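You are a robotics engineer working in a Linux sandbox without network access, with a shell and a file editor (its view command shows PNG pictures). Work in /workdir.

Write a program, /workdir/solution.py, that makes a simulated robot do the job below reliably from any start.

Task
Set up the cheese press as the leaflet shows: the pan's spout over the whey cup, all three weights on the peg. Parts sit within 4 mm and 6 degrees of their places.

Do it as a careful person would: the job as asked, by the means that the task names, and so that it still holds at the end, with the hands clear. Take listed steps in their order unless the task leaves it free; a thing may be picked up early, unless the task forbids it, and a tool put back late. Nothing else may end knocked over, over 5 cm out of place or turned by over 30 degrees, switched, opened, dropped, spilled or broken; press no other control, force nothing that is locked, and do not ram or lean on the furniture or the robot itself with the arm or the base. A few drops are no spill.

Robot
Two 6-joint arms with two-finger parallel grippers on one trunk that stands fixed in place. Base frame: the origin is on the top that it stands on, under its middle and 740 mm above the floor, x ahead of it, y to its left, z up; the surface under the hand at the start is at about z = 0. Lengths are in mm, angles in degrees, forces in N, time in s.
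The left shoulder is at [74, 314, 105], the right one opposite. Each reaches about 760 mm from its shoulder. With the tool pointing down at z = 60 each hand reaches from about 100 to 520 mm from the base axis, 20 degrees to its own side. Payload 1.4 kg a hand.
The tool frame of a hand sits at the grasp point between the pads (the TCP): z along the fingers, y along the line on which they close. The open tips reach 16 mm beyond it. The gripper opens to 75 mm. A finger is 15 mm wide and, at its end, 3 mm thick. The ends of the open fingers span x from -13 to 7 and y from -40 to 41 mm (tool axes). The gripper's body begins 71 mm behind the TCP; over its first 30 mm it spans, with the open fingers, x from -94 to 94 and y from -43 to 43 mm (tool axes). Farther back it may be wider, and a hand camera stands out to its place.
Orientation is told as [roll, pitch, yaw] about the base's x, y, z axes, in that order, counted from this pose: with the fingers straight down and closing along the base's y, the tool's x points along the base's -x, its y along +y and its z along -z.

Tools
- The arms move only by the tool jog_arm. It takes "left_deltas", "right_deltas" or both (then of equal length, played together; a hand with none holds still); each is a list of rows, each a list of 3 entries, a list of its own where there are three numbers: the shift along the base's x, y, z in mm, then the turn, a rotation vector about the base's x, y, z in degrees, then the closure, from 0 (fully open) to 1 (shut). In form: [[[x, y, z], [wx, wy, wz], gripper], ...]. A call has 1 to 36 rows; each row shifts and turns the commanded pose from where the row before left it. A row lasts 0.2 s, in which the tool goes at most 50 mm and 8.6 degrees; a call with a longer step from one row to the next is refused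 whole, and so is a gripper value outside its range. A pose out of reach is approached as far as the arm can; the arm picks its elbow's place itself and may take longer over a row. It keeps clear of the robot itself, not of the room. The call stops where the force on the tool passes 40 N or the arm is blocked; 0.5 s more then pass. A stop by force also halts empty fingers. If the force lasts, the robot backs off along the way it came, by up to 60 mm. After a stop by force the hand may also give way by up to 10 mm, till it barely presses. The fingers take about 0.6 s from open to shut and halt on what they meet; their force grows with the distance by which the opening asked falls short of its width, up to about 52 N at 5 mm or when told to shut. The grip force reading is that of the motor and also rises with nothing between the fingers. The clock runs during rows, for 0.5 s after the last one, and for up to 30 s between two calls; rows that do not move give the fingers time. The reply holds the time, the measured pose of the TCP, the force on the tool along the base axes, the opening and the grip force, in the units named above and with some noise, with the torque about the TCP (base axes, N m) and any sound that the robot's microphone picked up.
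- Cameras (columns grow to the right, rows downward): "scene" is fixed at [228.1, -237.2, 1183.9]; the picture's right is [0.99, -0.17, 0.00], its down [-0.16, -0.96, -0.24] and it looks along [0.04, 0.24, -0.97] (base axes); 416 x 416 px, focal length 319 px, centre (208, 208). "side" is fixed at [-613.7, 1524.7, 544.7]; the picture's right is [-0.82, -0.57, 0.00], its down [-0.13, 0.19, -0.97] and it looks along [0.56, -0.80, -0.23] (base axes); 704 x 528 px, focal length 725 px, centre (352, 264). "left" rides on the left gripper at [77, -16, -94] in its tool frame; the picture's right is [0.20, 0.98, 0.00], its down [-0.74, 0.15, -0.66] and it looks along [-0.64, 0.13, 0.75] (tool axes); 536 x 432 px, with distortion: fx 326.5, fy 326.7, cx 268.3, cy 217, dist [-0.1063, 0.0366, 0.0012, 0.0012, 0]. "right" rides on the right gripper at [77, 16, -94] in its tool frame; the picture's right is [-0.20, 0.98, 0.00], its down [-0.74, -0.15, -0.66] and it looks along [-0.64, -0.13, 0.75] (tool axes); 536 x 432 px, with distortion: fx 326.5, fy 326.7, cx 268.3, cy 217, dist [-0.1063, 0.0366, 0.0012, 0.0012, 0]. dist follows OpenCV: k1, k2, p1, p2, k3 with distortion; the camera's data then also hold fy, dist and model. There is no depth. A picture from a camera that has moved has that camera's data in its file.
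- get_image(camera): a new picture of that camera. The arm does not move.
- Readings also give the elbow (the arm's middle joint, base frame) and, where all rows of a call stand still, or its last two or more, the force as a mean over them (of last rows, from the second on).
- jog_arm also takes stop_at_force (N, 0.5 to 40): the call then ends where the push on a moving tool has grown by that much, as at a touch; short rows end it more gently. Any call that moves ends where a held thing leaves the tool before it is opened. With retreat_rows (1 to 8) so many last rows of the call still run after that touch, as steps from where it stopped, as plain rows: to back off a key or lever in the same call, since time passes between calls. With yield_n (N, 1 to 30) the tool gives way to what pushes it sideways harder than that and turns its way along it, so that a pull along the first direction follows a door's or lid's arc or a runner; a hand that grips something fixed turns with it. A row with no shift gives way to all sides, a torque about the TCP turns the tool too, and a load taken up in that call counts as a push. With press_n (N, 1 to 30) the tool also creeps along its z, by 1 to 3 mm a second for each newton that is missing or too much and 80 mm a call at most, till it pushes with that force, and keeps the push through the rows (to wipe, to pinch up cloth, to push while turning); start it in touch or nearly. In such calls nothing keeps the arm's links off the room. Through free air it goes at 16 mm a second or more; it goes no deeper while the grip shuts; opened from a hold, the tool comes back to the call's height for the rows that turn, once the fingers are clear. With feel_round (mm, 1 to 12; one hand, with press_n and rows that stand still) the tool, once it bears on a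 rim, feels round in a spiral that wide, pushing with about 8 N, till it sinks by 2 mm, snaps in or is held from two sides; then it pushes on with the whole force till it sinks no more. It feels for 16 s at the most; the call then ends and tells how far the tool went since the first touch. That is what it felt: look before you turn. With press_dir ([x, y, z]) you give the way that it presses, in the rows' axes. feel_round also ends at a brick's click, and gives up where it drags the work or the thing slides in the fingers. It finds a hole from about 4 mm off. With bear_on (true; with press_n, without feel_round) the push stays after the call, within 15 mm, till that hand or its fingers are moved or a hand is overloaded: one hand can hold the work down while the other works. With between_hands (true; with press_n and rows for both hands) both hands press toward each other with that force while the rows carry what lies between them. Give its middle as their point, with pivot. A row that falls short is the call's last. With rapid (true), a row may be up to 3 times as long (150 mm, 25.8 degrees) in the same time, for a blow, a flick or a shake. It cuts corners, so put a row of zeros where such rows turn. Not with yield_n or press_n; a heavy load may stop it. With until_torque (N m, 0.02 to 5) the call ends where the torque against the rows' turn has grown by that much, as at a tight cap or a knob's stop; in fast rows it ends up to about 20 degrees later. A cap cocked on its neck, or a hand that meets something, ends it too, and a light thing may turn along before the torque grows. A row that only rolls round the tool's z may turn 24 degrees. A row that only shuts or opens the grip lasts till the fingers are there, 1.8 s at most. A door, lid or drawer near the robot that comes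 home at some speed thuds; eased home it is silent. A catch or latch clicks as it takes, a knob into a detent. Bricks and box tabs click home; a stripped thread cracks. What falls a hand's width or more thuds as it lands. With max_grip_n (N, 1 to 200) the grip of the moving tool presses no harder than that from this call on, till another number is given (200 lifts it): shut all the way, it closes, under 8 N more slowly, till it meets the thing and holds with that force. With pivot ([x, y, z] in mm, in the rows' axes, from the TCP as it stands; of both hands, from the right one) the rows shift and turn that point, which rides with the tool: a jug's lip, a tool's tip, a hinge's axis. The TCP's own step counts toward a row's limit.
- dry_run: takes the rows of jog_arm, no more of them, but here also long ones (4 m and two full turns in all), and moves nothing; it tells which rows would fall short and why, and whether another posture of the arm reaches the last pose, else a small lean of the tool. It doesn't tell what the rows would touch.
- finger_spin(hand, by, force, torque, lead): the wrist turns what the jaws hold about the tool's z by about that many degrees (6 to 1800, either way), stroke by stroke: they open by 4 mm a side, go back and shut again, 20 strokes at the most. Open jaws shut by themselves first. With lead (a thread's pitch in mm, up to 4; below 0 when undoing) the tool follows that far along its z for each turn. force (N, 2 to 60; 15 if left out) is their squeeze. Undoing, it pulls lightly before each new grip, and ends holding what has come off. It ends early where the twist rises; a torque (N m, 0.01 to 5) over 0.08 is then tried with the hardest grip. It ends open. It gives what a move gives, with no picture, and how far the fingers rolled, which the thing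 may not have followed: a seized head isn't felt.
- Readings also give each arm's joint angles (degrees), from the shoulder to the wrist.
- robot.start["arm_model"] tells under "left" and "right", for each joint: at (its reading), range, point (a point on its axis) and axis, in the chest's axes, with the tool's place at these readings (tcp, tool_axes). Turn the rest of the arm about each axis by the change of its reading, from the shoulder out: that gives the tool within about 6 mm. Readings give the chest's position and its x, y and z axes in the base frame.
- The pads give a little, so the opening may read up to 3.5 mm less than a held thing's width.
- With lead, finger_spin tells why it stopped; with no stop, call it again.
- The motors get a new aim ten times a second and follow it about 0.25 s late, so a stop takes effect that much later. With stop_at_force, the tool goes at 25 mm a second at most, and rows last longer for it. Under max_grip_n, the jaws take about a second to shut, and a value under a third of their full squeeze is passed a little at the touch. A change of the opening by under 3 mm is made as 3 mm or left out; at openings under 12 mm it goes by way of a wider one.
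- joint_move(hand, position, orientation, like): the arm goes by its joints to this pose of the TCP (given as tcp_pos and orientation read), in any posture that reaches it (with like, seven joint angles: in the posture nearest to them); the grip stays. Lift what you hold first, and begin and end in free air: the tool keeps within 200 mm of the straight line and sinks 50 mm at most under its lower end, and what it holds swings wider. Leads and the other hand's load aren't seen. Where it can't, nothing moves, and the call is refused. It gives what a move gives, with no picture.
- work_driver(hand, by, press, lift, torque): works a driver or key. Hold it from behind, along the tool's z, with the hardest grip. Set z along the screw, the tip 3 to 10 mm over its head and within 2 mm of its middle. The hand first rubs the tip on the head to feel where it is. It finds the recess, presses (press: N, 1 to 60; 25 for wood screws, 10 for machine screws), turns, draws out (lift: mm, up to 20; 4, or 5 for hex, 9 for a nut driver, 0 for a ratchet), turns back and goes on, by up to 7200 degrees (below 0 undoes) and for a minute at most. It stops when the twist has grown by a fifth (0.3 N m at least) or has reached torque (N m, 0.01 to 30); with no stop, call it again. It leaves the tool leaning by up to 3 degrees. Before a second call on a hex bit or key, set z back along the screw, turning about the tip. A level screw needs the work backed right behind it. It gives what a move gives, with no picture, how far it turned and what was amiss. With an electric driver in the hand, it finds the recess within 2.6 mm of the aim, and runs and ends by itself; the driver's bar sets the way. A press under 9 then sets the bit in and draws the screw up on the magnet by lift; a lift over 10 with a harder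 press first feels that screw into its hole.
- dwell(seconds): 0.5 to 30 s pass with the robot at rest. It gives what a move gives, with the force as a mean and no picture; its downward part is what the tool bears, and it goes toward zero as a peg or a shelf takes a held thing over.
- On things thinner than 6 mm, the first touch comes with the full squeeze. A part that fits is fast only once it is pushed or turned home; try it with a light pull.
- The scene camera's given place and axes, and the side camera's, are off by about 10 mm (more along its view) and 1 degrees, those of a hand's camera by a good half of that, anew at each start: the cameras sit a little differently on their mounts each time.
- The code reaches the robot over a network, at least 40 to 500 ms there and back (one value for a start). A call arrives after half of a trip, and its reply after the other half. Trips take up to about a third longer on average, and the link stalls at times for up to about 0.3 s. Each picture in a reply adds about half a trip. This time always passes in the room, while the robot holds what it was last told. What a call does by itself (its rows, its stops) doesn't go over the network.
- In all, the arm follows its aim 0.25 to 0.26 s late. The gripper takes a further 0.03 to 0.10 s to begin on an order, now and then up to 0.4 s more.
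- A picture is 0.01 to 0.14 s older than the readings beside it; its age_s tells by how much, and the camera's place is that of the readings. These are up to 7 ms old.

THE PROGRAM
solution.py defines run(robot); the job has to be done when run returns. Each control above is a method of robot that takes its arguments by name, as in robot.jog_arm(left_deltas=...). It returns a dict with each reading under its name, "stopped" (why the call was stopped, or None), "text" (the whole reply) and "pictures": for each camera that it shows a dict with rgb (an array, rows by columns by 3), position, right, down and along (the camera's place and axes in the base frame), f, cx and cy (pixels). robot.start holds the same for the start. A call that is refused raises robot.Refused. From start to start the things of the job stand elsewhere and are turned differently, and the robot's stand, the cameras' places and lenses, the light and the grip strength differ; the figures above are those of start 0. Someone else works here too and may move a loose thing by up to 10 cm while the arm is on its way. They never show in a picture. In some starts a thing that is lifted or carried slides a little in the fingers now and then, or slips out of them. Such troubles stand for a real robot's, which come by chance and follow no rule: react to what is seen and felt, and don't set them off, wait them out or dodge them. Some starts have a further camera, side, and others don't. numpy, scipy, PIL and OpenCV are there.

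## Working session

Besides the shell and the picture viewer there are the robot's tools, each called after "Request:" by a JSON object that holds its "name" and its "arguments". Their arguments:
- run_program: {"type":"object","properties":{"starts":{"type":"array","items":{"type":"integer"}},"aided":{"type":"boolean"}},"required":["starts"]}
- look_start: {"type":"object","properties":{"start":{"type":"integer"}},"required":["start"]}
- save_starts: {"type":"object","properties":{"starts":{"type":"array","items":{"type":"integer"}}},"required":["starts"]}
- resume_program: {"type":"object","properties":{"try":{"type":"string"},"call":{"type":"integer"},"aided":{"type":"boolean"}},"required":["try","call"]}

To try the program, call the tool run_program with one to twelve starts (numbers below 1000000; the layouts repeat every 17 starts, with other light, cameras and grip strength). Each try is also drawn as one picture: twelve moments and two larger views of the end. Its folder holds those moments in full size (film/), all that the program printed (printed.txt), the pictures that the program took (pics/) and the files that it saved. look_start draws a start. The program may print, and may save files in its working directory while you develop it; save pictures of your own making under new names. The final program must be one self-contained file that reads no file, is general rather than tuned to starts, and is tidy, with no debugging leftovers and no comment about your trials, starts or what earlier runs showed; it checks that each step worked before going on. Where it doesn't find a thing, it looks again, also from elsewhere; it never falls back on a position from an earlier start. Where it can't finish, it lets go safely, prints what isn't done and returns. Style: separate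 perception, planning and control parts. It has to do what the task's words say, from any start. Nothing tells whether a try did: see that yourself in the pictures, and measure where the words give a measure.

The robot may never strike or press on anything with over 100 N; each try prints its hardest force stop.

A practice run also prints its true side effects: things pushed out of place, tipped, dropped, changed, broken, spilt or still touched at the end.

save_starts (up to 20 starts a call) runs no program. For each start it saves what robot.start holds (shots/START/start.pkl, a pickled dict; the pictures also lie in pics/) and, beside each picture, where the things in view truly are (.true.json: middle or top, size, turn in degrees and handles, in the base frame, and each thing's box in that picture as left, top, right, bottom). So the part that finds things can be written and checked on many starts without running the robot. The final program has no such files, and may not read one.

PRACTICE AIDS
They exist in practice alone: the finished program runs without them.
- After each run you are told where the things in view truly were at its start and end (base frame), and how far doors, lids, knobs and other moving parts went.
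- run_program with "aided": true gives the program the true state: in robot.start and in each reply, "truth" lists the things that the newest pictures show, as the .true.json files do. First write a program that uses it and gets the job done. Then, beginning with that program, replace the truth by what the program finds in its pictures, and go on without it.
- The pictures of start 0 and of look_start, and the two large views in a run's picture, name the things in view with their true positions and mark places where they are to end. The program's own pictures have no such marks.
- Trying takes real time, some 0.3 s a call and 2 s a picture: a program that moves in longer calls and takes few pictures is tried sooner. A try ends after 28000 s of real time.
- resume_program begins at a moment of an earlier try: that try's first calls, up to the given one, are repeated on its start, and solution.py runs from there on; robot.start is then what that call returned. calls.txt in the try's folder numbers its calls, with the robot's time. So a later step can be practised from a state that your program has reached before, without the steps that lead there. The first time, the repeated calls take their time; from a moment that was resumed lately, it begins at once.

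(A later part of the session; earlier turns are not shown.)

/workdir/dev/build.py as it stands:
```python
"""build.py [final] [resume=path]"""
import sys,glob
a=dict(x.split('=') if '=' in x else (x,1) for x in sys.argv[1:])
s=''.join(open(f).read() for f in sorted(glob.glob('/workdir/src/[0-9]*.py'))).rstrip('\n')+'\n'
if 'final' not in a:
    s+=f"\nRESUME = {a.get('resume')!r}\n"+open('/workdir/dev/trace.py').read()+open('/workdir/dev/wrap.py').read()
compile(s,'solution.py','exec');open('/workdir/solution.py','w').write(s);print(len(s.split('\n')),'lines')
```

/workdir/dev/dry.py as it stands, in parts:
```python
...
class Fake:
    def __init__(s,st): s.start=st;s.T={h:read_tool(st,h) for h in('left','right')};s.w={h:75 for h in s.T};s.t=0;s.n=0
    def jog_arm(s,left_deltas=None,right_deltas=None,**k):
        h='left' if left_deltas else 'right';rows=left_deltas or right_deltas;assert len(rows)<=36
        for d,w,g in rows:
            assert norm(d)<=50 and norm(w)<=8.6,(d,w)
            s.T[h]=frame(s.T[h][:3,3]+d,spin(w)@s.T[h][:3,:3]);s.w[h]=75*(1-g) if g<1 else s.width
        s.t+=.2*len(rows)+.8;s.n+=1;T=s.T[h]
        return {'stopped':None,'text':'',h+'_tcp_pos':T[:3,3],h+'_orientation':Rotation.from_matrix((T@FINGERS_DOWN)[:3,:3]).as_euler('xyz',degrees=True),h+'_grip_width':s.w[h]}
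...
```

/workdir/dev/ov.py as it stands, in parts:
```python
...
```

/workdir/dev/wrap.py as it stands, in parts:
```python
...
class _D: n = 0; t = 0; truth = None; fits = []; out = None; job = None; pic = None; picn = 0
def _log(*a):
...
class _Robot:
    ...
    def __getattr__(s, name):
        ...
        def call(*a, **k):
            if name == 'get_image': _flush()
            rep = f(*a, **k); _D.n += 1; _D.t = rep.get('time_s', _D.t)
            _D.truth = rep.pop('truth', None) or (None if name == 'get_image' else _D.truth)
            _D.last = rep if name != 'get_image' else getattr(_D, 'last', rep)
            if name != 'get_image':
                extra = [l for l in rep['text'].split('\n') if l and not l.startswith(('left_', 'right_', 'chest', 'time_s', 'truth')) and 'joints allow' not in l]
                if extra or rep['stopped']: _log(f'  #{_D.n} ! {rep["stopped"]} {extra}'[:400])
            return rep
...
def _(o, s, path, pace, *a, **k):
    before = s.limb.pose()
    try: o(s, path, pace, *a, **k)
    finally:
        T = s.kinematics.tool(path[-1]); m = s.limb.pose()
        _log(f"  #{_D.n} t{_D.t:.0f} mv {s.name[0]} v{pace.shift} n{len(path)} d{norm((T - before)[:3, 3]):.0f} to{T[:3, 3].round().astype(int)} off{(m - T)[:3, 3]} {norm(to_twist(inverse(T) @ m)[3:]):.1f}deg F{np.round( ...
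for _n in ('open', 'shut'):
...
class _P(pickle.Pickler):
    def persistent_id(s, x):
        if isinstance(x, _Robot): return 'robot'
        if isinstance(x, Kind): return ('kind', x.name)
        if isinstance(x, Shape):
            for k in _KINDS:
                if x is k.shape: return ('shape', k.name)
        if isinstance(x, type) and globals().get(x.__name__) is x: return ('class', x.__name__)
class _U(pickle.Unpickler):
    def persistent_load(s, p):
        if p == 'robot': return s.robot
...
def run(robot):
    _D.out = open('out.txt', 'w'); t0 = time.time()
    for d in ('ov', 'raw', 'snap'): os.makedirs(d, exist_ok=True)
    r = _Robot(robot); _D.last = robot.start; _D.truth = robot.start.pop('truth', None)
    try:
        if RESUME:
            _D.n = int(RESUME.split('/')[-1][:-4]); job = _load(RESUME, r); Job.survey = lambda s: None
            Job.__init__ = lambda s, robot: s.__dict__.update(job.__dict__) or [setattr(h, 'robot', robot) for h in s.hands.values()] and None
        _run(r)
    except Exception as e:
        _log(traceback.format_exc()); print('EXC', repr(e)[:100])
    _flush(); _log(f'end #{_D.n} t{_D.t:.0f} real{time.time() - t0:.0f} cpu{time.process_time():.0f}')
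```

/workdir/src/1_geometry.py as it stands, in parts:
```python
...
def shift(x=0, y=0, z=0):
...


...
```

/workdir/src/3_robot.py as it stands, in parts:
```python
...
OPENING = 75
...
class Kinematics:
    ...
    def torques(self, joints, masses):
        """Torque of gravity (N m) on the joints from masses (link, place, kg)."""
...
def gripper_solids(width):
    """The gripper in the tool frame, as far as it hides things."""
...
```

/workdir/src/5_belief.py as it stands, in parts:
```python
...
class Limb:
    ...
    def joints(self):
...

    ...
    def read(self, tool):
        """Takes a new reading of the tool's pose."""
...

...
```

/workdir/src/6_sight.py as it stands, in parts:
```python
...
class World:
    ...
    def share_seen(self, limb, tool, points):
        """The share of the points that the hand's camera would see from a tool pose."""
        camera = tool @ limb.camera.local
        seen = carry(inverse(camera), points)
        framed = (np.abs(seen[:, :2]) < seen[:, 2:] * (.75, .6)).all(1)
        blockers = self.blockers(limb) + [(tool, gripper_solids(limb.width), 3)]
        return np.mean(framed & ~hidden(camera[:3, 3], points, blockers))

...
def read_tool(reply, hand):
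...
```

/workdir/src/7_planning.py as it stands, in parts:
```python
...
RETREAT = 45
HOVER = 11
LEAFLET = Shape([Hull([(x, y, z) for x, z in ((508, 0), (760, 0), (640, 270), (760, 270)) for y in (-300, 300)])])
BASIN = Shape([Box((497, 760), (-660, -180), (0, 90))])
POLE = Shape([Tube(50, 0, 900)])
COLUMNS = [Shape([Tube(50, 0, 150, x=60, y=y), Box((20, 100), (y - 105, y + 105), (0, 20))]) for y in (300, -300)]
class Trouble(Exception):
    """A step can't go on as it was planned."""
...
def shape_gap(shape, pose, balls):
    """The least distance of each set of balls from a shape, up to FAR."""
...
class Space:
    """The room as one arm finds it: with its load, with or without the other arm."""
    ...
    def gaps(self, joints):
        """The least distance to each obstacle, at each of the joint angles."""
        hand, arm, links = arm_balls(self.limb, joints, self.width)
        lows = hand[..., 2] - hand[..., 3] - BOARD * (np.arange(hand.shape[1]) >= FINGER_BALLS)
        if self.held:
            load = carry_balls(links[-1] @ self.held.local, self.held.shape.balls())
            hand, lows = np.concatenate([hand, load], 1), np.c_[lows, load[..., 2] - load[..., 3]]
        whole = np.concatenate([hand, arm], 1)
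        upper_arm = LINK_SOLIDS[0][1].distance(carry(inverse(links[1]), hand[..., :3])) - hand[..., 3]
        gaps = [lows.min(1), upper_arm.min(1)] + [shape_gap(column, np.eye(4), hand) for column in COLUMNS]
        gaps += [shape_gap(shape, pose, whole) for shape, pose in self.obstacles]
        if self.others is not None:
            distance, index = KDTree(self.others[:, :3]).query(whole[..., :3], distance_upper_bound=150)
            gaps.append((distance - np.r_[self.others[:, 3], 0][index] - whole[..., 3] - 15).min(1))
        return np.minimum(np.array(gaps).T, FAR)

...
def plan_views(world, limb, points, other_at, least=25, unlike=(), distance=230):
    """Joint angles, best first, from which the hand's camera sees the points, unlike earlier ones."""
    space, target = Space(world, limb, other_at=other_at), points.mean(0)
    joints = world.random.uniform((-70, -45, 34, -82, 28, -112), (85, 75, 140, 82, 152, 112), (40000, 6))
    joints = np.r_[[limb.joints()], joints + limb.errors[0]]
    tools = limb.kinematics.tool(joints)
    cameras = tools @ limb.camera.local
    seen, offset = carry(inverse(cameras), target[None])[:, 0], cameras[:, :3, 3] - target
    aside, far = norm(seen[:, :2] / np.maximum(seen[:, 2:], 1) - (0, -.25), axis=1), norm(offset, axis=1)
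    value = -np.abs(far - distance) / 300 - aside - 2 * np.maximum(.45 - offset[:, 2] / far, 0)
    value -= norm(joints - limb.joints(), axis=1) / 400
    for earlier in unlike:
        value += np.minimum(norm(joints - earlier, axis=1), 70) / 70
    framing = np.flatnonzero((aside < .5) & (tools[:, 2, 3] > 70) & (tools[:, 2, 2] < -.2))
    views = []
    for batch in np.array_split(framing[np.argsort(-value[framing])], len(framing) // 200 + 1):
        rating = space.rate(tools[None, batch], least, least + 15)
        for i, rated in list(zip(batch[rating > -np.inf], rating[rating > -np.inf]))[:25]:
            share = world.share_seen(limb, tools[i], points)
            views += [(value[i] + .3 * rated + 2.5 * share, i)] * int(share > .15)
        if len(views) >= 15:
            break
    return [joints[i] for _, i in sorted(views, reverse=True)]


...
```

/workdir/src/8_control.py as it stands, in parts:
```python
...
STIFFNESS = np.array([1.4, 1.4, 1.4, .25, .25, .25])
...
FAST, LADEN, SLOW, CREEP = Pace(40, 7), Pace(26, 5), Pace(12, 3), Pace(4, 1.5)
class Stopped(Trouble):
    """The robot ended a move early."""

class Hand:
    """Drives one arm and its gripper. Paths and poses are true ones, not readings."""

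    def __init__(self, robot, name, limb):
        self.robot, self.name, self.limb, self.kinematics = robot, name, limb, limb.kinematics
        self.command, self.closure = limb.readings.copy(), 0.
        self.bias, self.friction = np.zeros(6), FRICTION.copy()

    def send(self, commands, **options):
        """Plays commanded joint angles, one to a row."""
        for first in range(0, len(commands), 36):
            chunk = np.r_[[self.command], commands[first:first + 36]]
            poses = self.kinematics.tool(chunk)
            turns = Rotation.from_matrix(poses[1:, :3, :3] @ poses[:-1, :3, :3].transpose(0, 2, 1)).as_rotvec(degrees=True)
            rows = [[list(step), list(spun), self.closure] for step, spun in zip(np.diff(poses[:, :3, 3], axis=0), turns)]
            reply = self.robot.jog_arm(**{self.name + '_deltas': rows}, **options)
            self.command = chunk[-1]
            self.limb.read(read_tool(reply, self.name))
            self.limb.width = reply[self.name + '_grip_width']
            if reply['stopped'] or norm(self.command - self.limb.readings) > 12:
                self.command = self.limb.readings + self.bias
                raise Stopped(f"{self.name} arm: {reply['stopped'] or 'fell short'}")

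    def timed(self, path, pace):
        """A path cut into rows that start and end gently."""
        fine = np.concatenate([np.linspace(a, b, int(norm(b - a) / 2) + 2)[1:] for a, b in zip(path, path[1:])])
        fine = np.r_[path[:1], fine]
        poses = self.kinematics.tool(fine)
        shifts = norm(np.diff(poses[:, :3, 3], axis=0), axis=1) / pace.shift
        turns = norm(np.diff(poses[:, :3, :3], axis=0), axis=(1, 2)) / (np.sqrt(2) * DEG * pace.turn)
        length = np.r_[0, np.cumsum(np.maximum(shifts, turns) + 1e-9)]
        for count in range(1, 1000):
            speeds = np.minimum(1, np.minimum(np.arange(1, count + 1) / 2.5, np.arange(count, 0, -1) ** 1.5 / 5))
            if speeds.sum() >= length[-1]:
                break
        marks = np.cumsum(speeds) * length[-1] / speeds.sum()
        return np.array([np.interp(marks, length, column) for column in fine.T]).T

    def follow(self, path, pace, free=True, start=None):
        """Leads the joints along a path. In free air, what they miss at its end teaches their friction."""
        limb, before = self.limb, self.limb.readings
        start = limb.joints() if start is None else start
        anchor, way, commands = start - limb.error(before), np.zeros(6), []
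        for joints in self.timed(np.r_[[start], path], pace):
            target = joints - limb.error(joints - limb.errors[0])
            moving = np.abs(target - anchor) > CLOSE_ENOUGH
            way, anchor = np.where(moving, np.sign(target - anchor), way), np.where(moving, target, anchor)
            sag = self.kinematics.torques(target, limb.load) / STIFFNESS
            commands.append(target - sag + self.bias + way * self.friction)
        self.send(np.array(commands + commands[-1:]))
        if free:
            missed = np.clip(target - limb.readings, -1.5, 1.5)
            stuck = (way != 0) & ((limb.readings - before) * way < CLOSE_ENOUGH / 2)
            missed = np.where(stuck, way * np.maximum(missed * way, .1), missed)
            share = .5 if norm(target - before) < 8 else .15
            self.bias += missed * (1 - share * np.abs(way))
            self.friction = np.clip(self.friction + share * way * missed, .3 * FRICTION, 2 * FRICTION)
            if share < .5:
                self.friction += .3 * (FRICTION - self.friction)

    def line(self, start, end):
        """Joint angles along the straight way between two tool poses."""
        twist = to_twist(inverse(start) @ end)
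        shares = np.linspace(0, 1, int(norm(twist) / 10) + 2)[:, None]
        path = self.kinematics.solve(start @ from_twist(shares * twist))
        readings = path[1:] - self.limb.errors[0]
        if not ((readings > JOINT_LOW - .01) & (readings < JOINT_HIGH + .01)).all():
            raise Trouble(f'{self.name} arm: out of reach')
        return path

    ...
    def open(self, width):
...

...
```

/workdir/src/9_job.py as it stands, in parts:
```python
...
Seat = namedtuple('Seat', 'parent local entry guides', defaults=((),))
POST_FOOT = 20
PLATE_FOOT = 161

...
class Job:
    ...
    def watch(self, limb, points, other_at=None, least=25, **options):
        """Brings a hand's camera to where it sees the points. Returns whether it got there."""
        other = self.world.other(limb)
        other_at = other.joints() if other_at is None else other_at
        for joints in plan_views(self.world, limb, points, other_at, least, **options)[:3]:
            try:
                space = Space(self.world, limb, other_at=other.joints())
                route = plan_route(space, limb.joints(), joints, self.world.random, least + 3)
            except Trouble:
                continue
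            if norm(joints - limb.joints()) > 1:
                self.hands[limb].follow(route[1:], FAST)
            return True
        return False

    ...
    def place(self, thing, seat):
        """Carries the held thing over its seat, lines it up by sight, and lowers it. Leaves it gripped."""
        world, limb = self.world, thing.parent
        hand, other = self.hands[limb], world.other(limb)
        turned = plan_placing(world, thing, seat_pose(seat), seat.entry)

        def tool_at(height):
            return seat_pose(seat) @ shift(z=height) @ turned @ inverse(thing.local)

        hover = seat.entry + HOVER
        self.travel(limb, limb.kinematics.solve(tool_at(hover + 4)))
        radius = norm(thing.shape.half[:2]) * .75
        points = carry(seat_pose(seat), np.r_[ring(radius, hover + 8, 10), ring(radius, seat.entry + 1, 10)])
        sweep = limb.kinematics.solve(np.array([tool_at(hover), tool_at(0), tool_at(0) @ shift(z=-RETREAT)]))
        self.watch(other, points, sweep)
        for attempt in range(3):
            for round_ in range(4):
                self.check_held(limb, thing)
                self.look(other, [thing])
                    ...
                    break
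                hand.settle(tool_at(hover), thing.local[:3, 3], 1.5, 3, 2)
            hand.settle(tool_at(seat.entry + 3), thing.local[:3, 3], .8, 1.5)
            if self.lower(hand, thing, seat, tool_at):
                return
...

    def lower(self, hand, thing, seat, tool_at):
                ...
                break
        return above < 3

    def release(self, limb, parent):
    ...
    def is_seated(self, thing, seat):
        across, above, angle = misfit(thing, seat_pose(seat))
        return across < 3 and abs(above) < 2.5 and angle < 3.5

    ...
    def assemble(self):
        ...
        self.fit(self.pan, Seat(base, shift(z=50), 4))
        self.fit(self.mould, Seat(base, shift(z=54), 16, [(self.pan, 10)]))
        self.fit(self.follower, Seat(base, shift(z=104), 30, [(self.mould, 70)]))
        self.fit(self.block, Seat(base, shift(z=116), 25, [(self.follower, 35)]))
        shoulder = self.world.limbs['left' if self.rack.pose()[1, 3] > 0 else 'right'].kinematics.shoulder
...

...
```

```bash
cd /workdir && python3 - <<'E'
s=open('src/7_planning.py').read()
s=s.replace("distance_upper_bound=150)","distance_upper_bound=190)").replace("- whole[..., 3] - 15).min(1))","- whole[..., 3] - ARMS_APART).min(1))").replace("HOVER = 11\n","HOVER = 11\nARMS_APART = 40\n")
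s=s.replace("gaps = [lows.min(1), upper_arm.min(1)] + [shape_gap(column, np.eye(4), hand) for column in COLUMNS]","gaps = [lows.min(1), upper_arm.min(1) - 8] + [shape_gap(column, np.eye(4), hand) - 8 for column in COLUMNS]")
open('src/7_planning.py','w').write(s)
s=open('src/8_control.py').read()
a=s.index("            reply = self.robot.jog_arm");b=s.index("    def timed")
s=s[:a]+'''            deltas = {self.name + '_deltas': rows}
            if np.ptp(chunk, axis=0).any() and 'fall short' in self.robot.dry_run(**deltas)['text']:
                raise OutOfReach(f'the {self.name} arm can not get there')
            reply = self.robot.jog_arm(**deltas, **options)
            self.command = chunk[-1]
            self.limb.read(read_tool(reply, self.name))
            self.limb.width = reply[self.name + '_grip_width']
            if reply['stopped'] or 'out of reach' in reply['text']:
                self.command, self.bias = self.limb.readings - self.sag(self.limb.readings), np.zeros(6)
                raise Stopped(f"the {self.name} arm stopped: {reply['stopped'] or 'out of reach'}")

    def sag(self, joints):
        return self.kinematics.torques(joints, self.limb.load) / STIFFNESS

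'''+s[b:]
s=s.replace('''            sag = self.kinematics.torques(target, limb.load) / STIFFNESS
            commands.append(target - sag + self.bias''','''            commands.append(target - self.sag(target) + self.bias''')
s=s.replace('''class Hand:''','''class OutOfReach(Trouble):
    """A move was not begun, as the arm would fall short."""


class Hand:''').replace("raise Trouble(f'{self.name} arm: out of reach')","raise OutOfReach(f'the {self.name} arm can not get there')")
open('src/8_control.py','w').write(s)
s=open('dev/wrap.py').read()
s=s.replace("            if name != 'get_image':\n                extra","            if name == 'dry_run':\n                if 'fall short' in rep['text']: _log(f'  #{_D.n} ! ' + rep['text'][:200])\n            elif name != 'get_image':\n                extra").replace("_D.last = rep if name != 'get_image' else","_D.last = rep if name not in ('get_image', 'dry_run') else")
s=s.replace("""dq{(s.limb.joints() - path[-1]).round(2).tolist()}")""","""")""").replace("_log(traceback.format_exc());","_log(traceback.format_exc() if not isinstance(e, Trouble) else 'GAVE UP');")
open('dev/wrap.py','w').write(s)
s=open('dev/dry.py').read()
s=s.replace("    def jog_arm(","    def dry_run(s,**k): return {'text':''}\n    def jog_arm(")
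open('dev/dry.py','w').write(s)
E
python3 dev/build.py
```

```text
1834 lines
```

Request:
{"name": "run_program", "arguments": {"starts": [1], "aided": true}}

```text
start 1: the program ran to its end; ended at 243 s after 218 calls; force stops 0; side effects: curd mould is still touched; picture: runs/012_start1/film.png
truly, at the start (base frame, mm): cheese press base middle [395.0, 76.0, 27.0], turned -97.0 degrees; guide post middle [505.0, 550.0, 101.0], turned -90.0 degrees; guide post middle [505.0, 495.0, 101.0], turned -90.0 degrees; guide post middle [505.0, 440.0, 101.0], turned -90.0 degrees; guide post middle [505.0, 385.0, 101.0], turned -90.0 degrees; whey cup middle [210.0, -462.0, 28.0], turned -7.0 degrees; drip pan middle [248.0, -215.0, 18.0], turned -56.0 degrees; filled cheese mould middle [420.0, -280.0, 48.0], turned -90.0 degrees; round follower middle [430.0, -395.0, 27.0], turned -90.0 degrees; pusher block middle [440.0, -530.0, 28.0], turned -143.0 degrees; pressing plate middle [303.0, 447.0, 61.0], turned 3.0 degrees; iron weight middle [290.0, 313.0, 21.0], turned -90.0 degrees; iron weight middle [380.0, 313.0, 21.0], turned -90.0 degrees; iron weight middle [470.0, 313.0, 21.0], turned -90.0 degrees; right press board middle [345.0, -365.0, 4.0], turned -90.0 degrees; left press board middle [390.0, 425.0, 17.0], turned -90.0 degrees
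truly, at the end (base frame, mm): cheese press base middle [395.0, 76.0, 27.0], turned -97.0 degrees; guide post middle [505.0, 550.0, 101.0], turned -90.0 degrees; guide post middle [505.0, 495.0, 101.0], turned -90.0 degrees; guide post middle [505.0, 440.0, 101.0], turned -90.0 degrees; guide post middle [505.0, 385.0, 101.0], turned -90.0 degrees; whey cup middle [384.0, -14.0, 26.0], turned 136.0 degrees; drip pan middle [396.0, 86.0, 60.0], turned -97.0 degrees; filled cheese mould middle [398.0, 113.0, 118.0], turned -42.0 degrees; round follower middle [430.0, -395.0, 27.0], turned -90.0 degrees; pusher block middle [440.0, -530.0, 28.0], turned -143.0 degrees; pressing plate middle [303.0, 447.0, 61.0], turned 3.0 degrees; iron weight middle [290.0, 313.0, 21.0], turned -90.0 degrees; iron weight middle [380.0, 313.0, 21.0], turned -90.0 degrees; iron weight middle [470.0, 313.0, 21.0], turned -90.0 degrees; left press board middle [390.0, 425.0, 17.0], turned -90.0 degrees; cheese press leaflet middle [619.0, 37.0, 133.0], turned -88.0 degrees
EXC Trouble('the cheese mould would not go in')
```

```bash
cd /workdir && sed -n '/^place cup/,$p' runs/012_start1/out.txt | cut -c1-190
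```

```text
place cup #45 t78
  #47 t86 mv r v26 n2 d482 to[386 -13  57] off[ 1.  -1.   2.4] 0.3deg F[-4 -2 -1] 
watch left #47 t86
  #49 t90 mv l v40 n1 d317 to[199  66 151] off[-0.2 -0.8 -0.9] 0.3deg F[0 0 3] 
  watch -> True
  #50 see r: bas42/510d2[1,-0,-0|0/0] cup61/269d1[2,0,0|0/0] wei46/55d1[2,-1,0|1/0] ~wei32/81d1[2,0,-0|1/0]
  #51 see l: bas60/501d1[2,-1,-0|0/0] cup64/51d1[2,-1,1|0/0] wei68/73d3[2,-0,1|1/0]
  #53 t93 mv r v12 n1 d8 to[385 -14  53] off[ 0.   0.6 -1.1] 0.4deg F[1 0 0] 
  #54 see r: bas46/527d1[1,-1,-0|0/0] cup67/270d0[1,-1,-0|0/1] wei41/70d0[2,-1,-0|1/0]
  #55 see l: bas59/489d0[2,-1,-0|0/0] cup62/50d0[1,-1,1|0/1] wei68/73d1[2,-1,1|1/0]
  #57 t95 mv r v12 n1 d7 to[385 -14  45] off[-0.3 -0.8  0.1] 0.1deg F[2 2 1] 
  #59 t96 mv r v12 n1 d1 to[385 -14  45] off[-0.5  0.4  0.9] 0.1deg F[1 0 0] 
lower cup #59 t96
  #61 t98 mv r v4 n1 d9 to[385 -14  37] off[1.2 0.1 1.7] 0.3deg F[0 0 2] 
  #63 t100 mv r v4 n1 d8 to[385 -14  31] off[ 1.3 -0.2  6.6] 0.3deg F[2 1 5] 
  lower -> True
release right bas #63 t100
  #65 t101 mv r v12 n1 d0 to[387 -14  37] off[ 0.4 -0.4  0.5] 0.1deg F[0 1 2] 
  #66 open r (71,) -> w71.5 f0.0
  #68 t104 mv r v12 n5 d45 to[385 -30  80] off[ 1.  -2.2 -7. ] 0.8deg F[ 0  0 -3] 
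  #69 see r: bas49/639d3[2,-2,-0|0/0] cup69/215d2[2,-3,1|0/0] ~wei37/82d1[2,-1,0|1/0] ~wei39/83d0[3,-1,-0|1/0]
  #70 see l: bas58/504d1[2,-1,-0|0/0] ~cup34/83d0[2,-3,1|0/0] wei62/73d0[2,-1,2|1/0]
is_seated cup #70 t104
  is_seated -> True [0.8 1.3 0.2]
fit pan #70 t104
pick pan #70 t104
  #71 open l (24,) -> w24.5 f0.1
rest right #71 t107
  #73 t111 mv r v40 n1 d391 to[ 257 -372  215] off[-0.3  1.9  3.4] 0.9deg F[2 0 2] 
  #75 t114 mv l v40 n1 d211 to[ 235 -134   89] off[0.5 0.  3.8] 0.5deg F[-1  4  0] 
  #76 see l: bas63/175d2[2,-1,-0|0/0] pan81/302d3[1,-2,0|6/6] cup78/120d2[1,-2,1|0/0] fol65/127d2[-0,-3,0|1/0]
  #76 open l (24,) -> w24.5 f0.1
  #78 t116 mv l v40 n1 d19 to[ 240 -126   81] off[-1.2  0.1 -5. ] 0.6deg F[ 3 -8  2] 
  #79 see l: bas63/155d1[2,-2,-0|0/0] pan76/346d2[1,-2,0|6/6] cup74/116d1[2,-2,1|0/0] fol62/114d1[0,-4,1|1/0]
  #81 t118 mv l v12 n3 d29 to[ 250 -135   51] off[0.5 0.3 1.3] 0.2deg F[-1  4  0] 
  #82 see l: bas67/113d0[2,-2,-0|0/0] pan73/334d1[1,-2,0|6/6] cup67/82d1[2,-2,1|0/0] fol62/112d0[0,-4,1|1/0]
  #84 t121 mv l v12 n4 d34 to[ 260 -143   21] off[-2.2  3.5  0.5] 0.5deg F[-2  4  2] 
  #86 t122 mv l v12 n1 d4 to[ 260 -143   21] off[ 1.3 -3.3  1.6] 0.5deg F[-2  4  0] 
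  #88 t123 mv l v12 n1 d4 to[ 260 -143   21] off[ 0.5 -1.3  1.6] 0.2deg F[ 2 -4  1] 
  #90 t124 mv l v12 n1 d2 to[ 260 -143   21] off[ 0.6 -1.4  1.6] 0.4deg F[ 2 -4  2] 
  #91 shut l (60,) -> w3.2 f52.2
  #93 t128 mv l v12 n4 d38 to[ 261 -145   61] off[-1.2  4.2 -9. ] 1.7deg F[ 0 -1 -3] 
  #94 see l: bas65/103d1[2,-2,-0|0/0] pan62/298d2[1,-2,1|6/6] cup68/73d1[2,-2,0|0/0] fol63/105d1[0,-4,1|1/0]
  move left value 0.86 lean 20 grasp [-28.4  49.3  21. ] held [-28.3  48.9  22.2]
place pan #94 t128
  #96 t133 mv l v26 n2 d338 to[454 132  91] off[3.3 1.8 4. ] 1.0deg F[0 0 0] 
watch right #96 t133
  #98 t138 mv r v40 n1 d375 to[380 -15 210] off[ 1.  -1.3  3.6] 0.6deg F[-3 -3 -2] 
  watch -> True
  #99 see l: bas55/130d3[2,-2,-0|0/0] pan60/298d0[2,-1,0|1/1]
  #100 see r: bas44/283d1[2,-2,-0|0/0] pan45/296d1[2,-0,1|1/1]
  #102 t141 mv l v12 n2 d11 to[453 132  87] off[-0.2 -0.8 -2.8] 0.5deg F[ 0  1 -1] 
  #104 t142 mv l v12 n1 d3 to[453 132  87] off[-0.3  0.  -1.2] 0.1deg F[-3  2 -3] 
  #105 see l: bas51/156d1[2,-2,-0|0/0] pan60/297d0[1,-2,1|0/0]
  #106 see r: bas44/280d0[2,-2,-0|0/0] pan49/295d1[2,-1,1|0/0]
  #108 t144 mv l v12 n1 d7 to[453 132  79] off[0.4 0.9 2. ] 0.4deg F[1 0 1] 
  #110 t145 mv l v12 n1 d2 to[453 132  79] off[ 0.1 -0.1 -0.3] 0.2deg F[1 0 0] 
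lower pan #110 t145
  #112 t147 mv l v4 n1 d8 to[453 132  71] off[-0.   0.4  1.3] 0.1deg F[2 0 3] 
  #114 t149 mv l v4 n1 d6 to[453 132  66] off[-0.1  0.3  6. ] 0.1deg F[ 3 -2  6] 
  lower -> True
release left bas #114 t149
  #116 t150 mv l v12 n1 d0 to[453 132  72] off[ 0.1 -0.1  0.8] 0.0deg F[ 1  0 -1] 
  #117 open l (19,) -> w19.3 f0.1
  #119 t153 mv l v12 n5 d45 to[448 147 115] off[ 0.2 -2.6  3.7] 0.8deg F[-1 -1 -2] 
  #120 see l: bas63/228d2[2,-1,-0|0/0] pan76/324d1[3,-1,-0|0/0] cup66/84d0[1,-1,0|0/0]
  #121 see r: bas47/338d1[2,-2,-0|0/0] pan57/287d1[3,-1,-0|0/0]
is_seated pan #121 t153
  is_seated -> True [ 0.4 -0.3  0.3]
fit mou #121 t153
pick mou #121 t153
  #122 open r (26,) -> w26.5 f0.1
  #124 t162 mv r v40 n1 d249 to[ 377 -250  131] off[ 1.2 -1.5 -2.2] 0.5deg F[5 1 3] 
  #125 see r: mou61/287d4[-0,-3,0|0/0] fol75/103d1[0,-4,1|1/0]
  #127 t165 mv r v12 n3 d30 to[ 392 -244  104] off[-0.3  1.4 -1. ] 0.5deg F[0 0 2] 
  #128 see r: mou65/330d2[-0,-2,0|1/0] fol72/78d1[0,-3,1|1/0]
  #130 t168 mv r v12 n4 d31 to[ 412 -241   79] off[-1.4  0.3  1.1] 0.4deg F[0 0 2] 
  #132 t169 mv r v12 n1 d2 to[ 412 -241   79] off[-1.  -1.3  0.2] 0.2deg F[-3 -2 -1] 
  #134 t170 mv r v12 n1 d2 to[ 412 -241   79] off[1.2 0.4 0. ] 0.2deg F[-3 -1  0] 
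  #135 shut r (60,) -> w5.0 f52.1
  #137 t173 mv r v12 n4 d38 to[ 414 -240  117] off[-3.4  0.2 -4.8] 1.0deg F[-2 -2 -7] 
  #138 see r: mou58/334d1[0,-3,-1|2/1]
  move right value 2.27 lean 40 grasp [-7.4 41.8 71. ] held [-8.4 42.  71.1]
place mou #138 t173
rest left #138 t173
  #140 t178 mv l v40 n1 d312 to[257 372 215] off[-2.  -0.6 -2. ] 0.2deg F[2 0 2] 
  #142 t183 mv r v26 n2 d378 to[365 133 156] off[-1.1 -1.9 -0.4] 0.8deg F[ -6 -10  -8] 
watch left #142 t183
  #144 t187 mv l v40 n1 d174 to[315 234 124] off[ 1.6  1.1 -1.8] 0.3deg F[-1  1  1] 
  watch -> True
  #145 see r: bas73/92d2[2,-1,-0|0/0] pan84/94d1[3,-0,-0|0/0] mou53/331d1[3,-2,0|1/1] pla78/87d2[3,-1,1|0/0] wei59/107d2[2,-1,1|1/0] wei54/121d0[2,-2,0|1/0] wei53/89d0[3,-1,-0|1/0]
  #146 see l: bas55/274d2[3,-2,-0|0/0] pan76/192d1[4,-2,-0|0/0] mou59/164d1[4,-3,0|1/1] ~wei26/64d1[3,-2,1|1/0]
  #148 t190 mv r v12 n1 d5 to[366 132 152] off[ 0.6 -0.2  1.4] 0.3deg F[ 3  3 -2] 
  #149 see r: bas73/90d0[3,-2,-0|0/0] pan85/99d0[4,-2,-0|0/0] mou54/333d1[3,-3,0|0/1] pla77/91d1[4,-3,1|0/0] wei59/107d0[3,-2,1|1/0] wei53/121d0[4,-3,0|1/0] wei55/86d0[4,-2,-0|1/0]
  #150 see l: bas56/278d0[3,-2,-0|0/0] pan77/192d0[4,-2,-0|0/0] mou58/167d1[4,-4,0|0/1] ~wei27/63d1[3,-2,1|1/0]
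  #152 t194 mv r v12 n1 d9 to[366 132 144] off[0.3 0.6 1.5] 0.3deg F[3 2 0] 
  #154 t195 mv r v12 n1 d2 to[366 132 144] off[ 0.5 -0.6 -1.5] 0.3deg F[ 3  4 -1] 
  #156 t196 mv r v12 n1 d2 to[366 132 144] off[-0.9  0.3 -1.3] 0.3deg F[ 0 -1 -5] 
  #158 t197 mv r v12 n1 d2 to[366 132 144] off[ 0.9 -0.8 -1. ] 0.3deg F[-1 -1 -6] 
  #160 t198 mv r v12 n1 d2 to[366 132 144] off[ 0.6  0.8 -2.8] 0.3deg F[ 3  5 -2] 
  #162 t199 mv r v12 n1 d3 to[366 132 144] off[-0.4  0.3 -1.7] 0.2deg F[-5 -7 -6] 
  #164 t200 mv r v12 n1 d2 to[366 132 144] off[-1.1  0.3  1.7] 0.1deg F[4 4 0] 
lower mou #164 t200
  #166 t202 mv r v4 n1 d10 to[366 132 136] off[-0.6 -1.2  1.8] 0.4deg F[ 2  1 -3] 
  #168 t204 mv r v4 n1 d10 to[366 132 128] off[ 0.  -0.9  3.1] 0.4deg F[ 4  4 -2] 
  #170 t206 mv r v4 n1 d12 to[366 132 119] off[-0.1  0.   9.3] 0.9deg F[3 5 1] 
  lower -> False
  #172 t208 mv r v12 n3 d24 to[366 132 152] off[0.5 0.4 0.8] 0.2deg F[-4 -4 -6] 
  #173 see r: bas76/86d1[3,-2,-0|0/0] pan84/97d1[3,-2,-0|0/0] mou57/333d0[4,-4,-0|0/2] pla76/92d0[4,-3,1|0/0] wei62/96d0[3,-2,1|1/0] wei56/121d0[4,-3,1|1/0] wei50/89d0[4,-2,-0|1/0]
  #174 see l: bas57/280d0[3,-2,-0|0/0] pan75/194d0[3,-2,-0|0/0] mou59/167d1[4,-4,-0|0/2] ~wei30/66d1[3,-3,1|1/0]
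  #176 t211 mv r v12 n1 d2 to[366 132 152] off[-0.3  0.7  1.2] 0.5deg F[-2 -4 -5] 
  #177 see r: bas76/89d1[3,-2,-0|0/0] pan83/98d0[3,-2,-0|0/0] mou55/332d0[3,-3,1|0/2] pla77/87d1[4,-3,1|0/0] wei69/87d0[3,-3,1|1/0] wei57/121d0[4,-3,1|1/0] wei53/92d0[4,-3,-0|1/0]
  #178 see l: bas57/280d0[3,-2,-0|0/0] pan78/194d0[3,-2,-0|0/0] mou60/166d1[4,-4,1|0/2] ~wei33/63d1[3,-3,2|1/0]
  #180 t214 mv r v12 n1 d10 to[367 133 144] off[-0.1 -0.6  5.1] 0.2deg F[ 3  4 -1] 
  #182 t216 mv r v12 n1 d5 to[367 133 144] off[-0.   0.4 -2.7] 0.2deg F[ 0  0 -1] 
  #184 t217 mv r v12 n1 d3 to[367 133 144] off[-0.7 -1.8 -1.6] 0.7deg F[-1 -3 -6] 
  #186 t218 mv r v12 n1 d3 to[367 133 144] off[-0.9  0.  -0.7] 0.2deg F[ 4  5 -2] 
  #188 t219 mv r v12 n1 d1 to[367 133 144] off[1.6 0.6 2.8] 0.4deg F[ 2  2 -3] 
  #190 t220 mv r v12 n1 d3 to[367 133 144] off[0.2 0.8 1.9] 0.3deg F[-1  1 -4] 
  #192 t221 mv r v12 n1 d2 to[367 133 144] off[-1.2 -0.8 -3.1] 0.4deg F[ 0 -1 -5] 
lower mou #192 t221
  #194 t223 mv r v4 n1 d5 to[367 133 136] off[0.4 0.4 3.4] 0.2deg F[ 3  5 -1] 
  #196 t225 mv r v4 n1 d11 to[367 133 128] off[ 0.1 -0.3  1.1] 0.2deg F[ 4  4 -1] 
  #198 t227 mv r v4 n1 d10 to[367 133 119] off[1.  0.5 9.9] 0.9deg F[2 3 0] 
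  lower -> False
  #200 t229 mv r v12 n3 d23 to[367 133 152] off[-1.1 -1.5 -3.2] 0.2deg F[-4 -5 -6] 
  #201 see r: bas69/103d1[3,-2,-0|0/0] pan80/114d0[3,-2,-0|0/0] mou56/334d0[3,-3,0|0/1] pla76/91d0[4,-4,2|0/0] wei63/93d0[3,-3,2|1/0] wei54/121d0[3,-3,1|1/0] wei53/95d0[4,-3,0|1/0]
  #202 see l: bas57/280d0[3,-2,-0|0/0] pan81/193d0[3,-2,-0|0/0] mou58/165d1[4,-3,0|0/1] ~wei31/63d1[3,-3,2|1/0]
  #203 see r: bas71/101d0[3,-2,-0|0/0] pan81/114d0[3,-2,-0|0/0] mou57/331d0[3,-3,0|0/1] pla77/90d0[4,-4,2|0/0] wei62/93d0[3,-3,2|1/0] wei56/121d0[3,-3,1|1/0] wei53/94d0[4,-3,0|1/0]
  #204 see l: bas57/280d0[3,-2,-0|0/0] pan82/192d0[3,-2,-0|0/0] mou58/165d1[4,-3,0|0/1] ~wei29/63d1[3,-3,2|1/0]
  #206 t234 mv r v12 n1 d5 to[367 133 144] off[ 0.6 -0.7  0.9] 0.5deg F[1 1 0] 
  #208 t235 mv r v12 n1 d1 to[367 133 144] off[ 1.  -1.1 -0.7] 0.3deg F[-1 -1 -3] 
  #210 t236 mv r v12 n1 d2 to[367 133 144] off[-0.6  0.1  0. ] 0.1deg F[-2 -4 -6] 
lower mou #210 t236
  #212 t238 mv r v4 n1 d8 to[367 133 136] off[-0.1  0.5  0.5] 0.1deg F[ 2  3 -2] 
  #214 t240 mv r v4 n1 d9 to[367 133 128] off[0.2 0.7 0.9] 0.1deg F[ 4  6 -1] 
  #216 t241 mv r v4 n1 d10 to[367 133 119] off[0.6 1.1 9.7] 1.2deg F[4 5 1] 
  lower -> False
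  #218 t243 mv r v12 n3 d23 to[367 133 152] off[-0.1 -0.  -2.6] 0.3deg F[-3 -4 -5] 
TROUBLE in place: Trouble('the cheese mould would not go in') @['place']
GAVE UP
end #218 t243 real413 cpu49
```

```bash
cd /workdir && python3 dev/ov.py 012 79 120 145 146 raw=1 w=700
```

```text
(no output)
```

View /workdir/tmp/a.png

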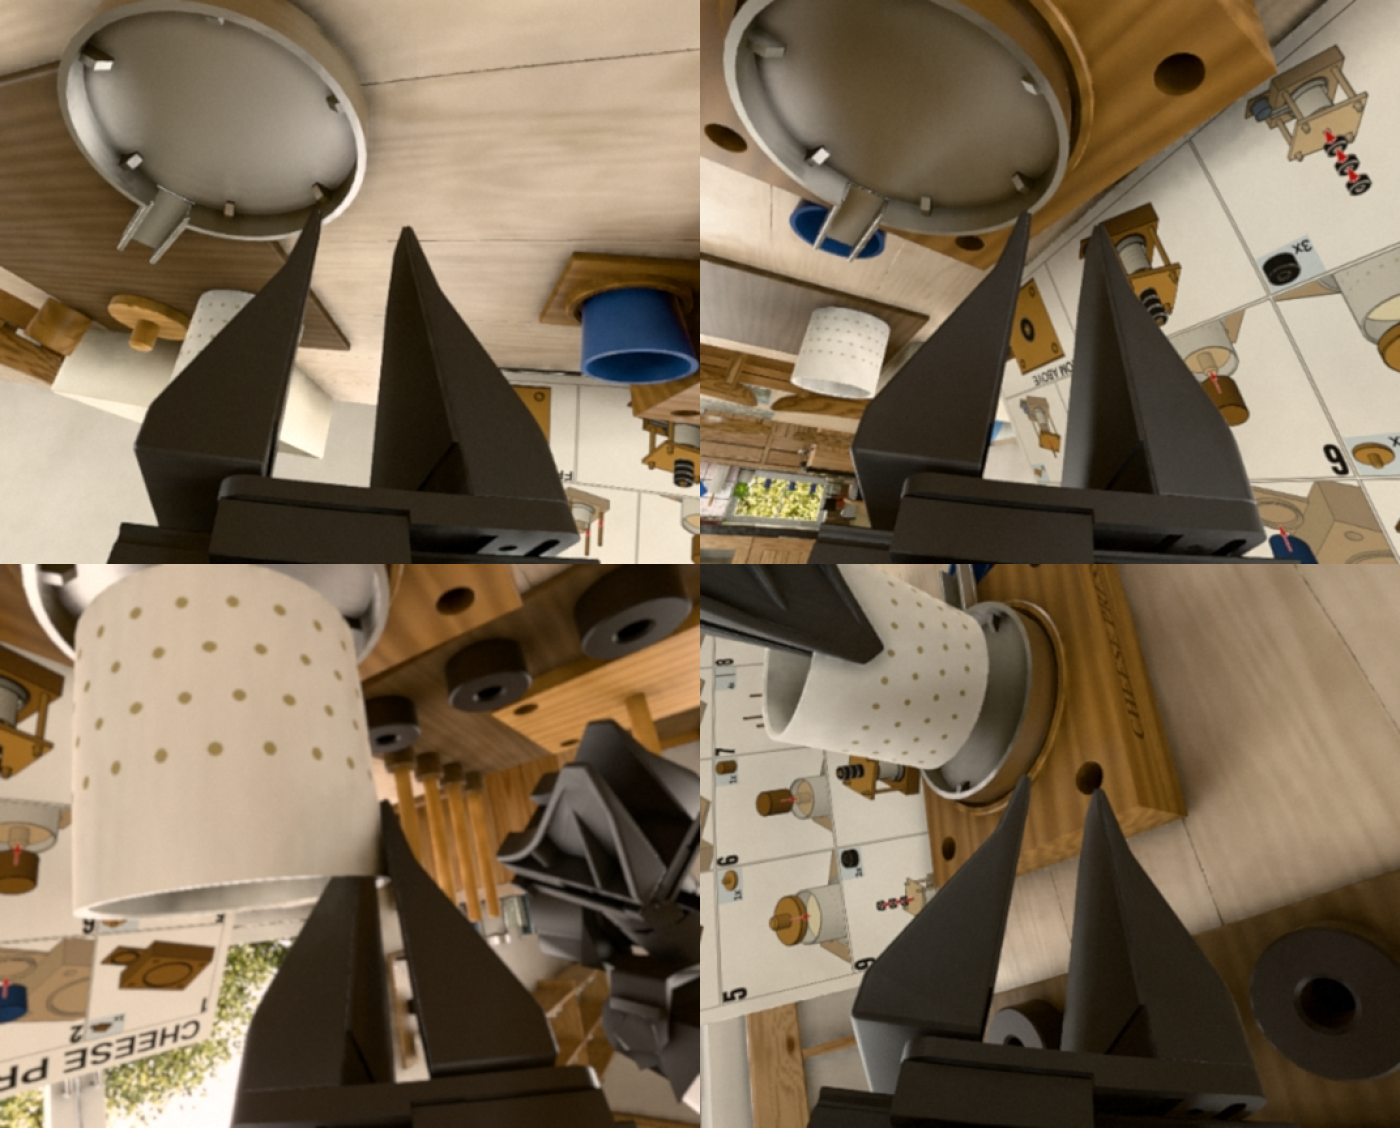

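```bash
cd /workdir && python3 - <<'E'
s=open('src/9_job.py').read()
s=s.replace("Seat(base, shift(z=54), 16,","Seat(base, shift(z=58), 12,").replace("shift(z=104), 30","shift(z=108), 30").replace("shift(z=116), 25","shift(z=120), 25").replace("PLATE_FOOT = 161","PLATE_FOOT = 165")
s=s.replace("thing.local[:3, 3], .8, 1.5)","thing.local[:3, 3], 1, 2.5, 5)")
s=s.replace('''                self.hands[limb].follow(route[1:], FAST)
            return True''','''                self.hands[limb].follow(route[1:], FAST)
            self.hands[limb].open(OPENING)
            return True''')
s=s.replace("        return above < 3\n","        _log('above', above)\n        return above < 6\n").replace("abs(above) < 2.5","abs(above) < 9")
open('src/9_job.py','w').write(s)
s=open('src/7_planning.py').read()
s=s.replace("space, target = Space(world, limb, other_at=other_at), points.mean(0)","space, target = Space(world, limb, OPENING, other_at=other_at), points.mean(0)")
open('src/7_planning.py','w').write(s)
s=open('src/6_sight.py').read()
s=s.replace("[(tool, gripper_solids(limb.width), 3)]","[(tool, gripper_solids(OPENING), 3)]")
open('src/6_sight.py','w').write(s)
s=open('dev/wrap.py').read()
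s=s.replace("""        if isinstance(x, type) and globals().get(x.__name__) is x: return ('class', x.__name__)
""","""        if isinstance(x, type) and globals().get(x.__name__) is x: return ('class', x.__name__)
        if isinstance(x, Trouble): return ('class', 'Trouble')
""")
open('dev/wrap.py','w').write(s)
E
python3 dev/build.py resume=/workdir/runs/012_start1/snap/121.pkl
```

```text
1837 lines
```

Request:
{"name": "resume_program", "arguments": {"try": "012_start1", "call": 121, "aided": true}}

```text
start 1: the program ran to its end; ended at 325 s after 160 calls; force stops 0; side effects: curd pusher is still touched; picture: runs/013_start1/film.png
truly, at the start (base frame, mm): cheese press base middle [395.0, 76.0, 27.0], turned -97.0 degrees; guide post middle [505.0, 550.0, 101.0], turned -90.0 degrees; guide post middle [505.0, 495.0, 101.0], turned -90.0 degrees; guide post middle [505.0, 440.0, 101.0], turned -90.0 degrees; guide post middle [505.0, 385.0, 101.0], turned -90.0 degrees; whey cup middle [210.0, -462.0, 28.0], turned -7.0 degrees; drip pan middle [248.0, -215.0, 18.0], turned -56.0 degrees; filled cheese mould middle [420.0, -280.0, 48.0], turned -90.0 degrees; round follower middle [430.0, -395.0, 27.0], turned -90.0 degrees; pusher block middle [440.0, -530.0, 28.0], turned -143.0 degrees; pressing plate middle [303.0, 447.0, 61.0], turned 3.0 degrees; iron weight middle [290.0, 313.0, 21.0], turned -90.0 degrees; iron weight middle [380.0, 313.0, 21.0], turned -90.0 degrees; iron weight middle [470.0, 313.0, 21.0], turned -90.0 degrees; right press board middle [345.0, -365.0, 4.0], turned -90.0 degrees; left press board middle [390.0, 425.0, 17.0], turned -90.0 degrees
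truly, at the end (base frame, mm): cheese press base middle [395.0, 76.0, 27.0], turned -97.0 degrees; guide post middle [505.0, 550.0, 101.0], turned -90.0 degrees; guide post middle [505.0, 495.0, 101.0], turned -90.0 degrees; guide post middle [505.0, 440.0, 101.0], turned -90.0 degrees; guide post middle [505.0, 385.0, 101.0], turned -90.0 degrees; whey cup middle [384.0, -14.0, 26.0], turned 136.0 degrees; drip pan middle [396.0, 86.0, 60.0], turned -97.0 degrees; filled cheese mould middle [401.0, 114.0, 96.0], turned -41.0 degrees; round follower middle [402.0, 115.0, 130.0], turned -27.0 degrees; pusher block middle [404.0, 117.0, 179.0], turned -48.0 degrees; pressing plate middle [303.0, 447.0, 61.0], turned 3.0 degrees; iron weight middle [290.0, 313.0, 21.0], turned -90.0 degrees; iron weight middle [380.0, 313.0, 21.0], turned -90.0 degrees; iron weight middle [470.0, 313.0, 21.0], turned -90.0 degrees; cheese press leaflet middle [619.0, 37.0, 133.0], turned -88.0 degrees; left press board middle [390.0, 425.0, 17.0], turned -90.0 degrees
EXC Trouble('the pusher block would not go in')
```

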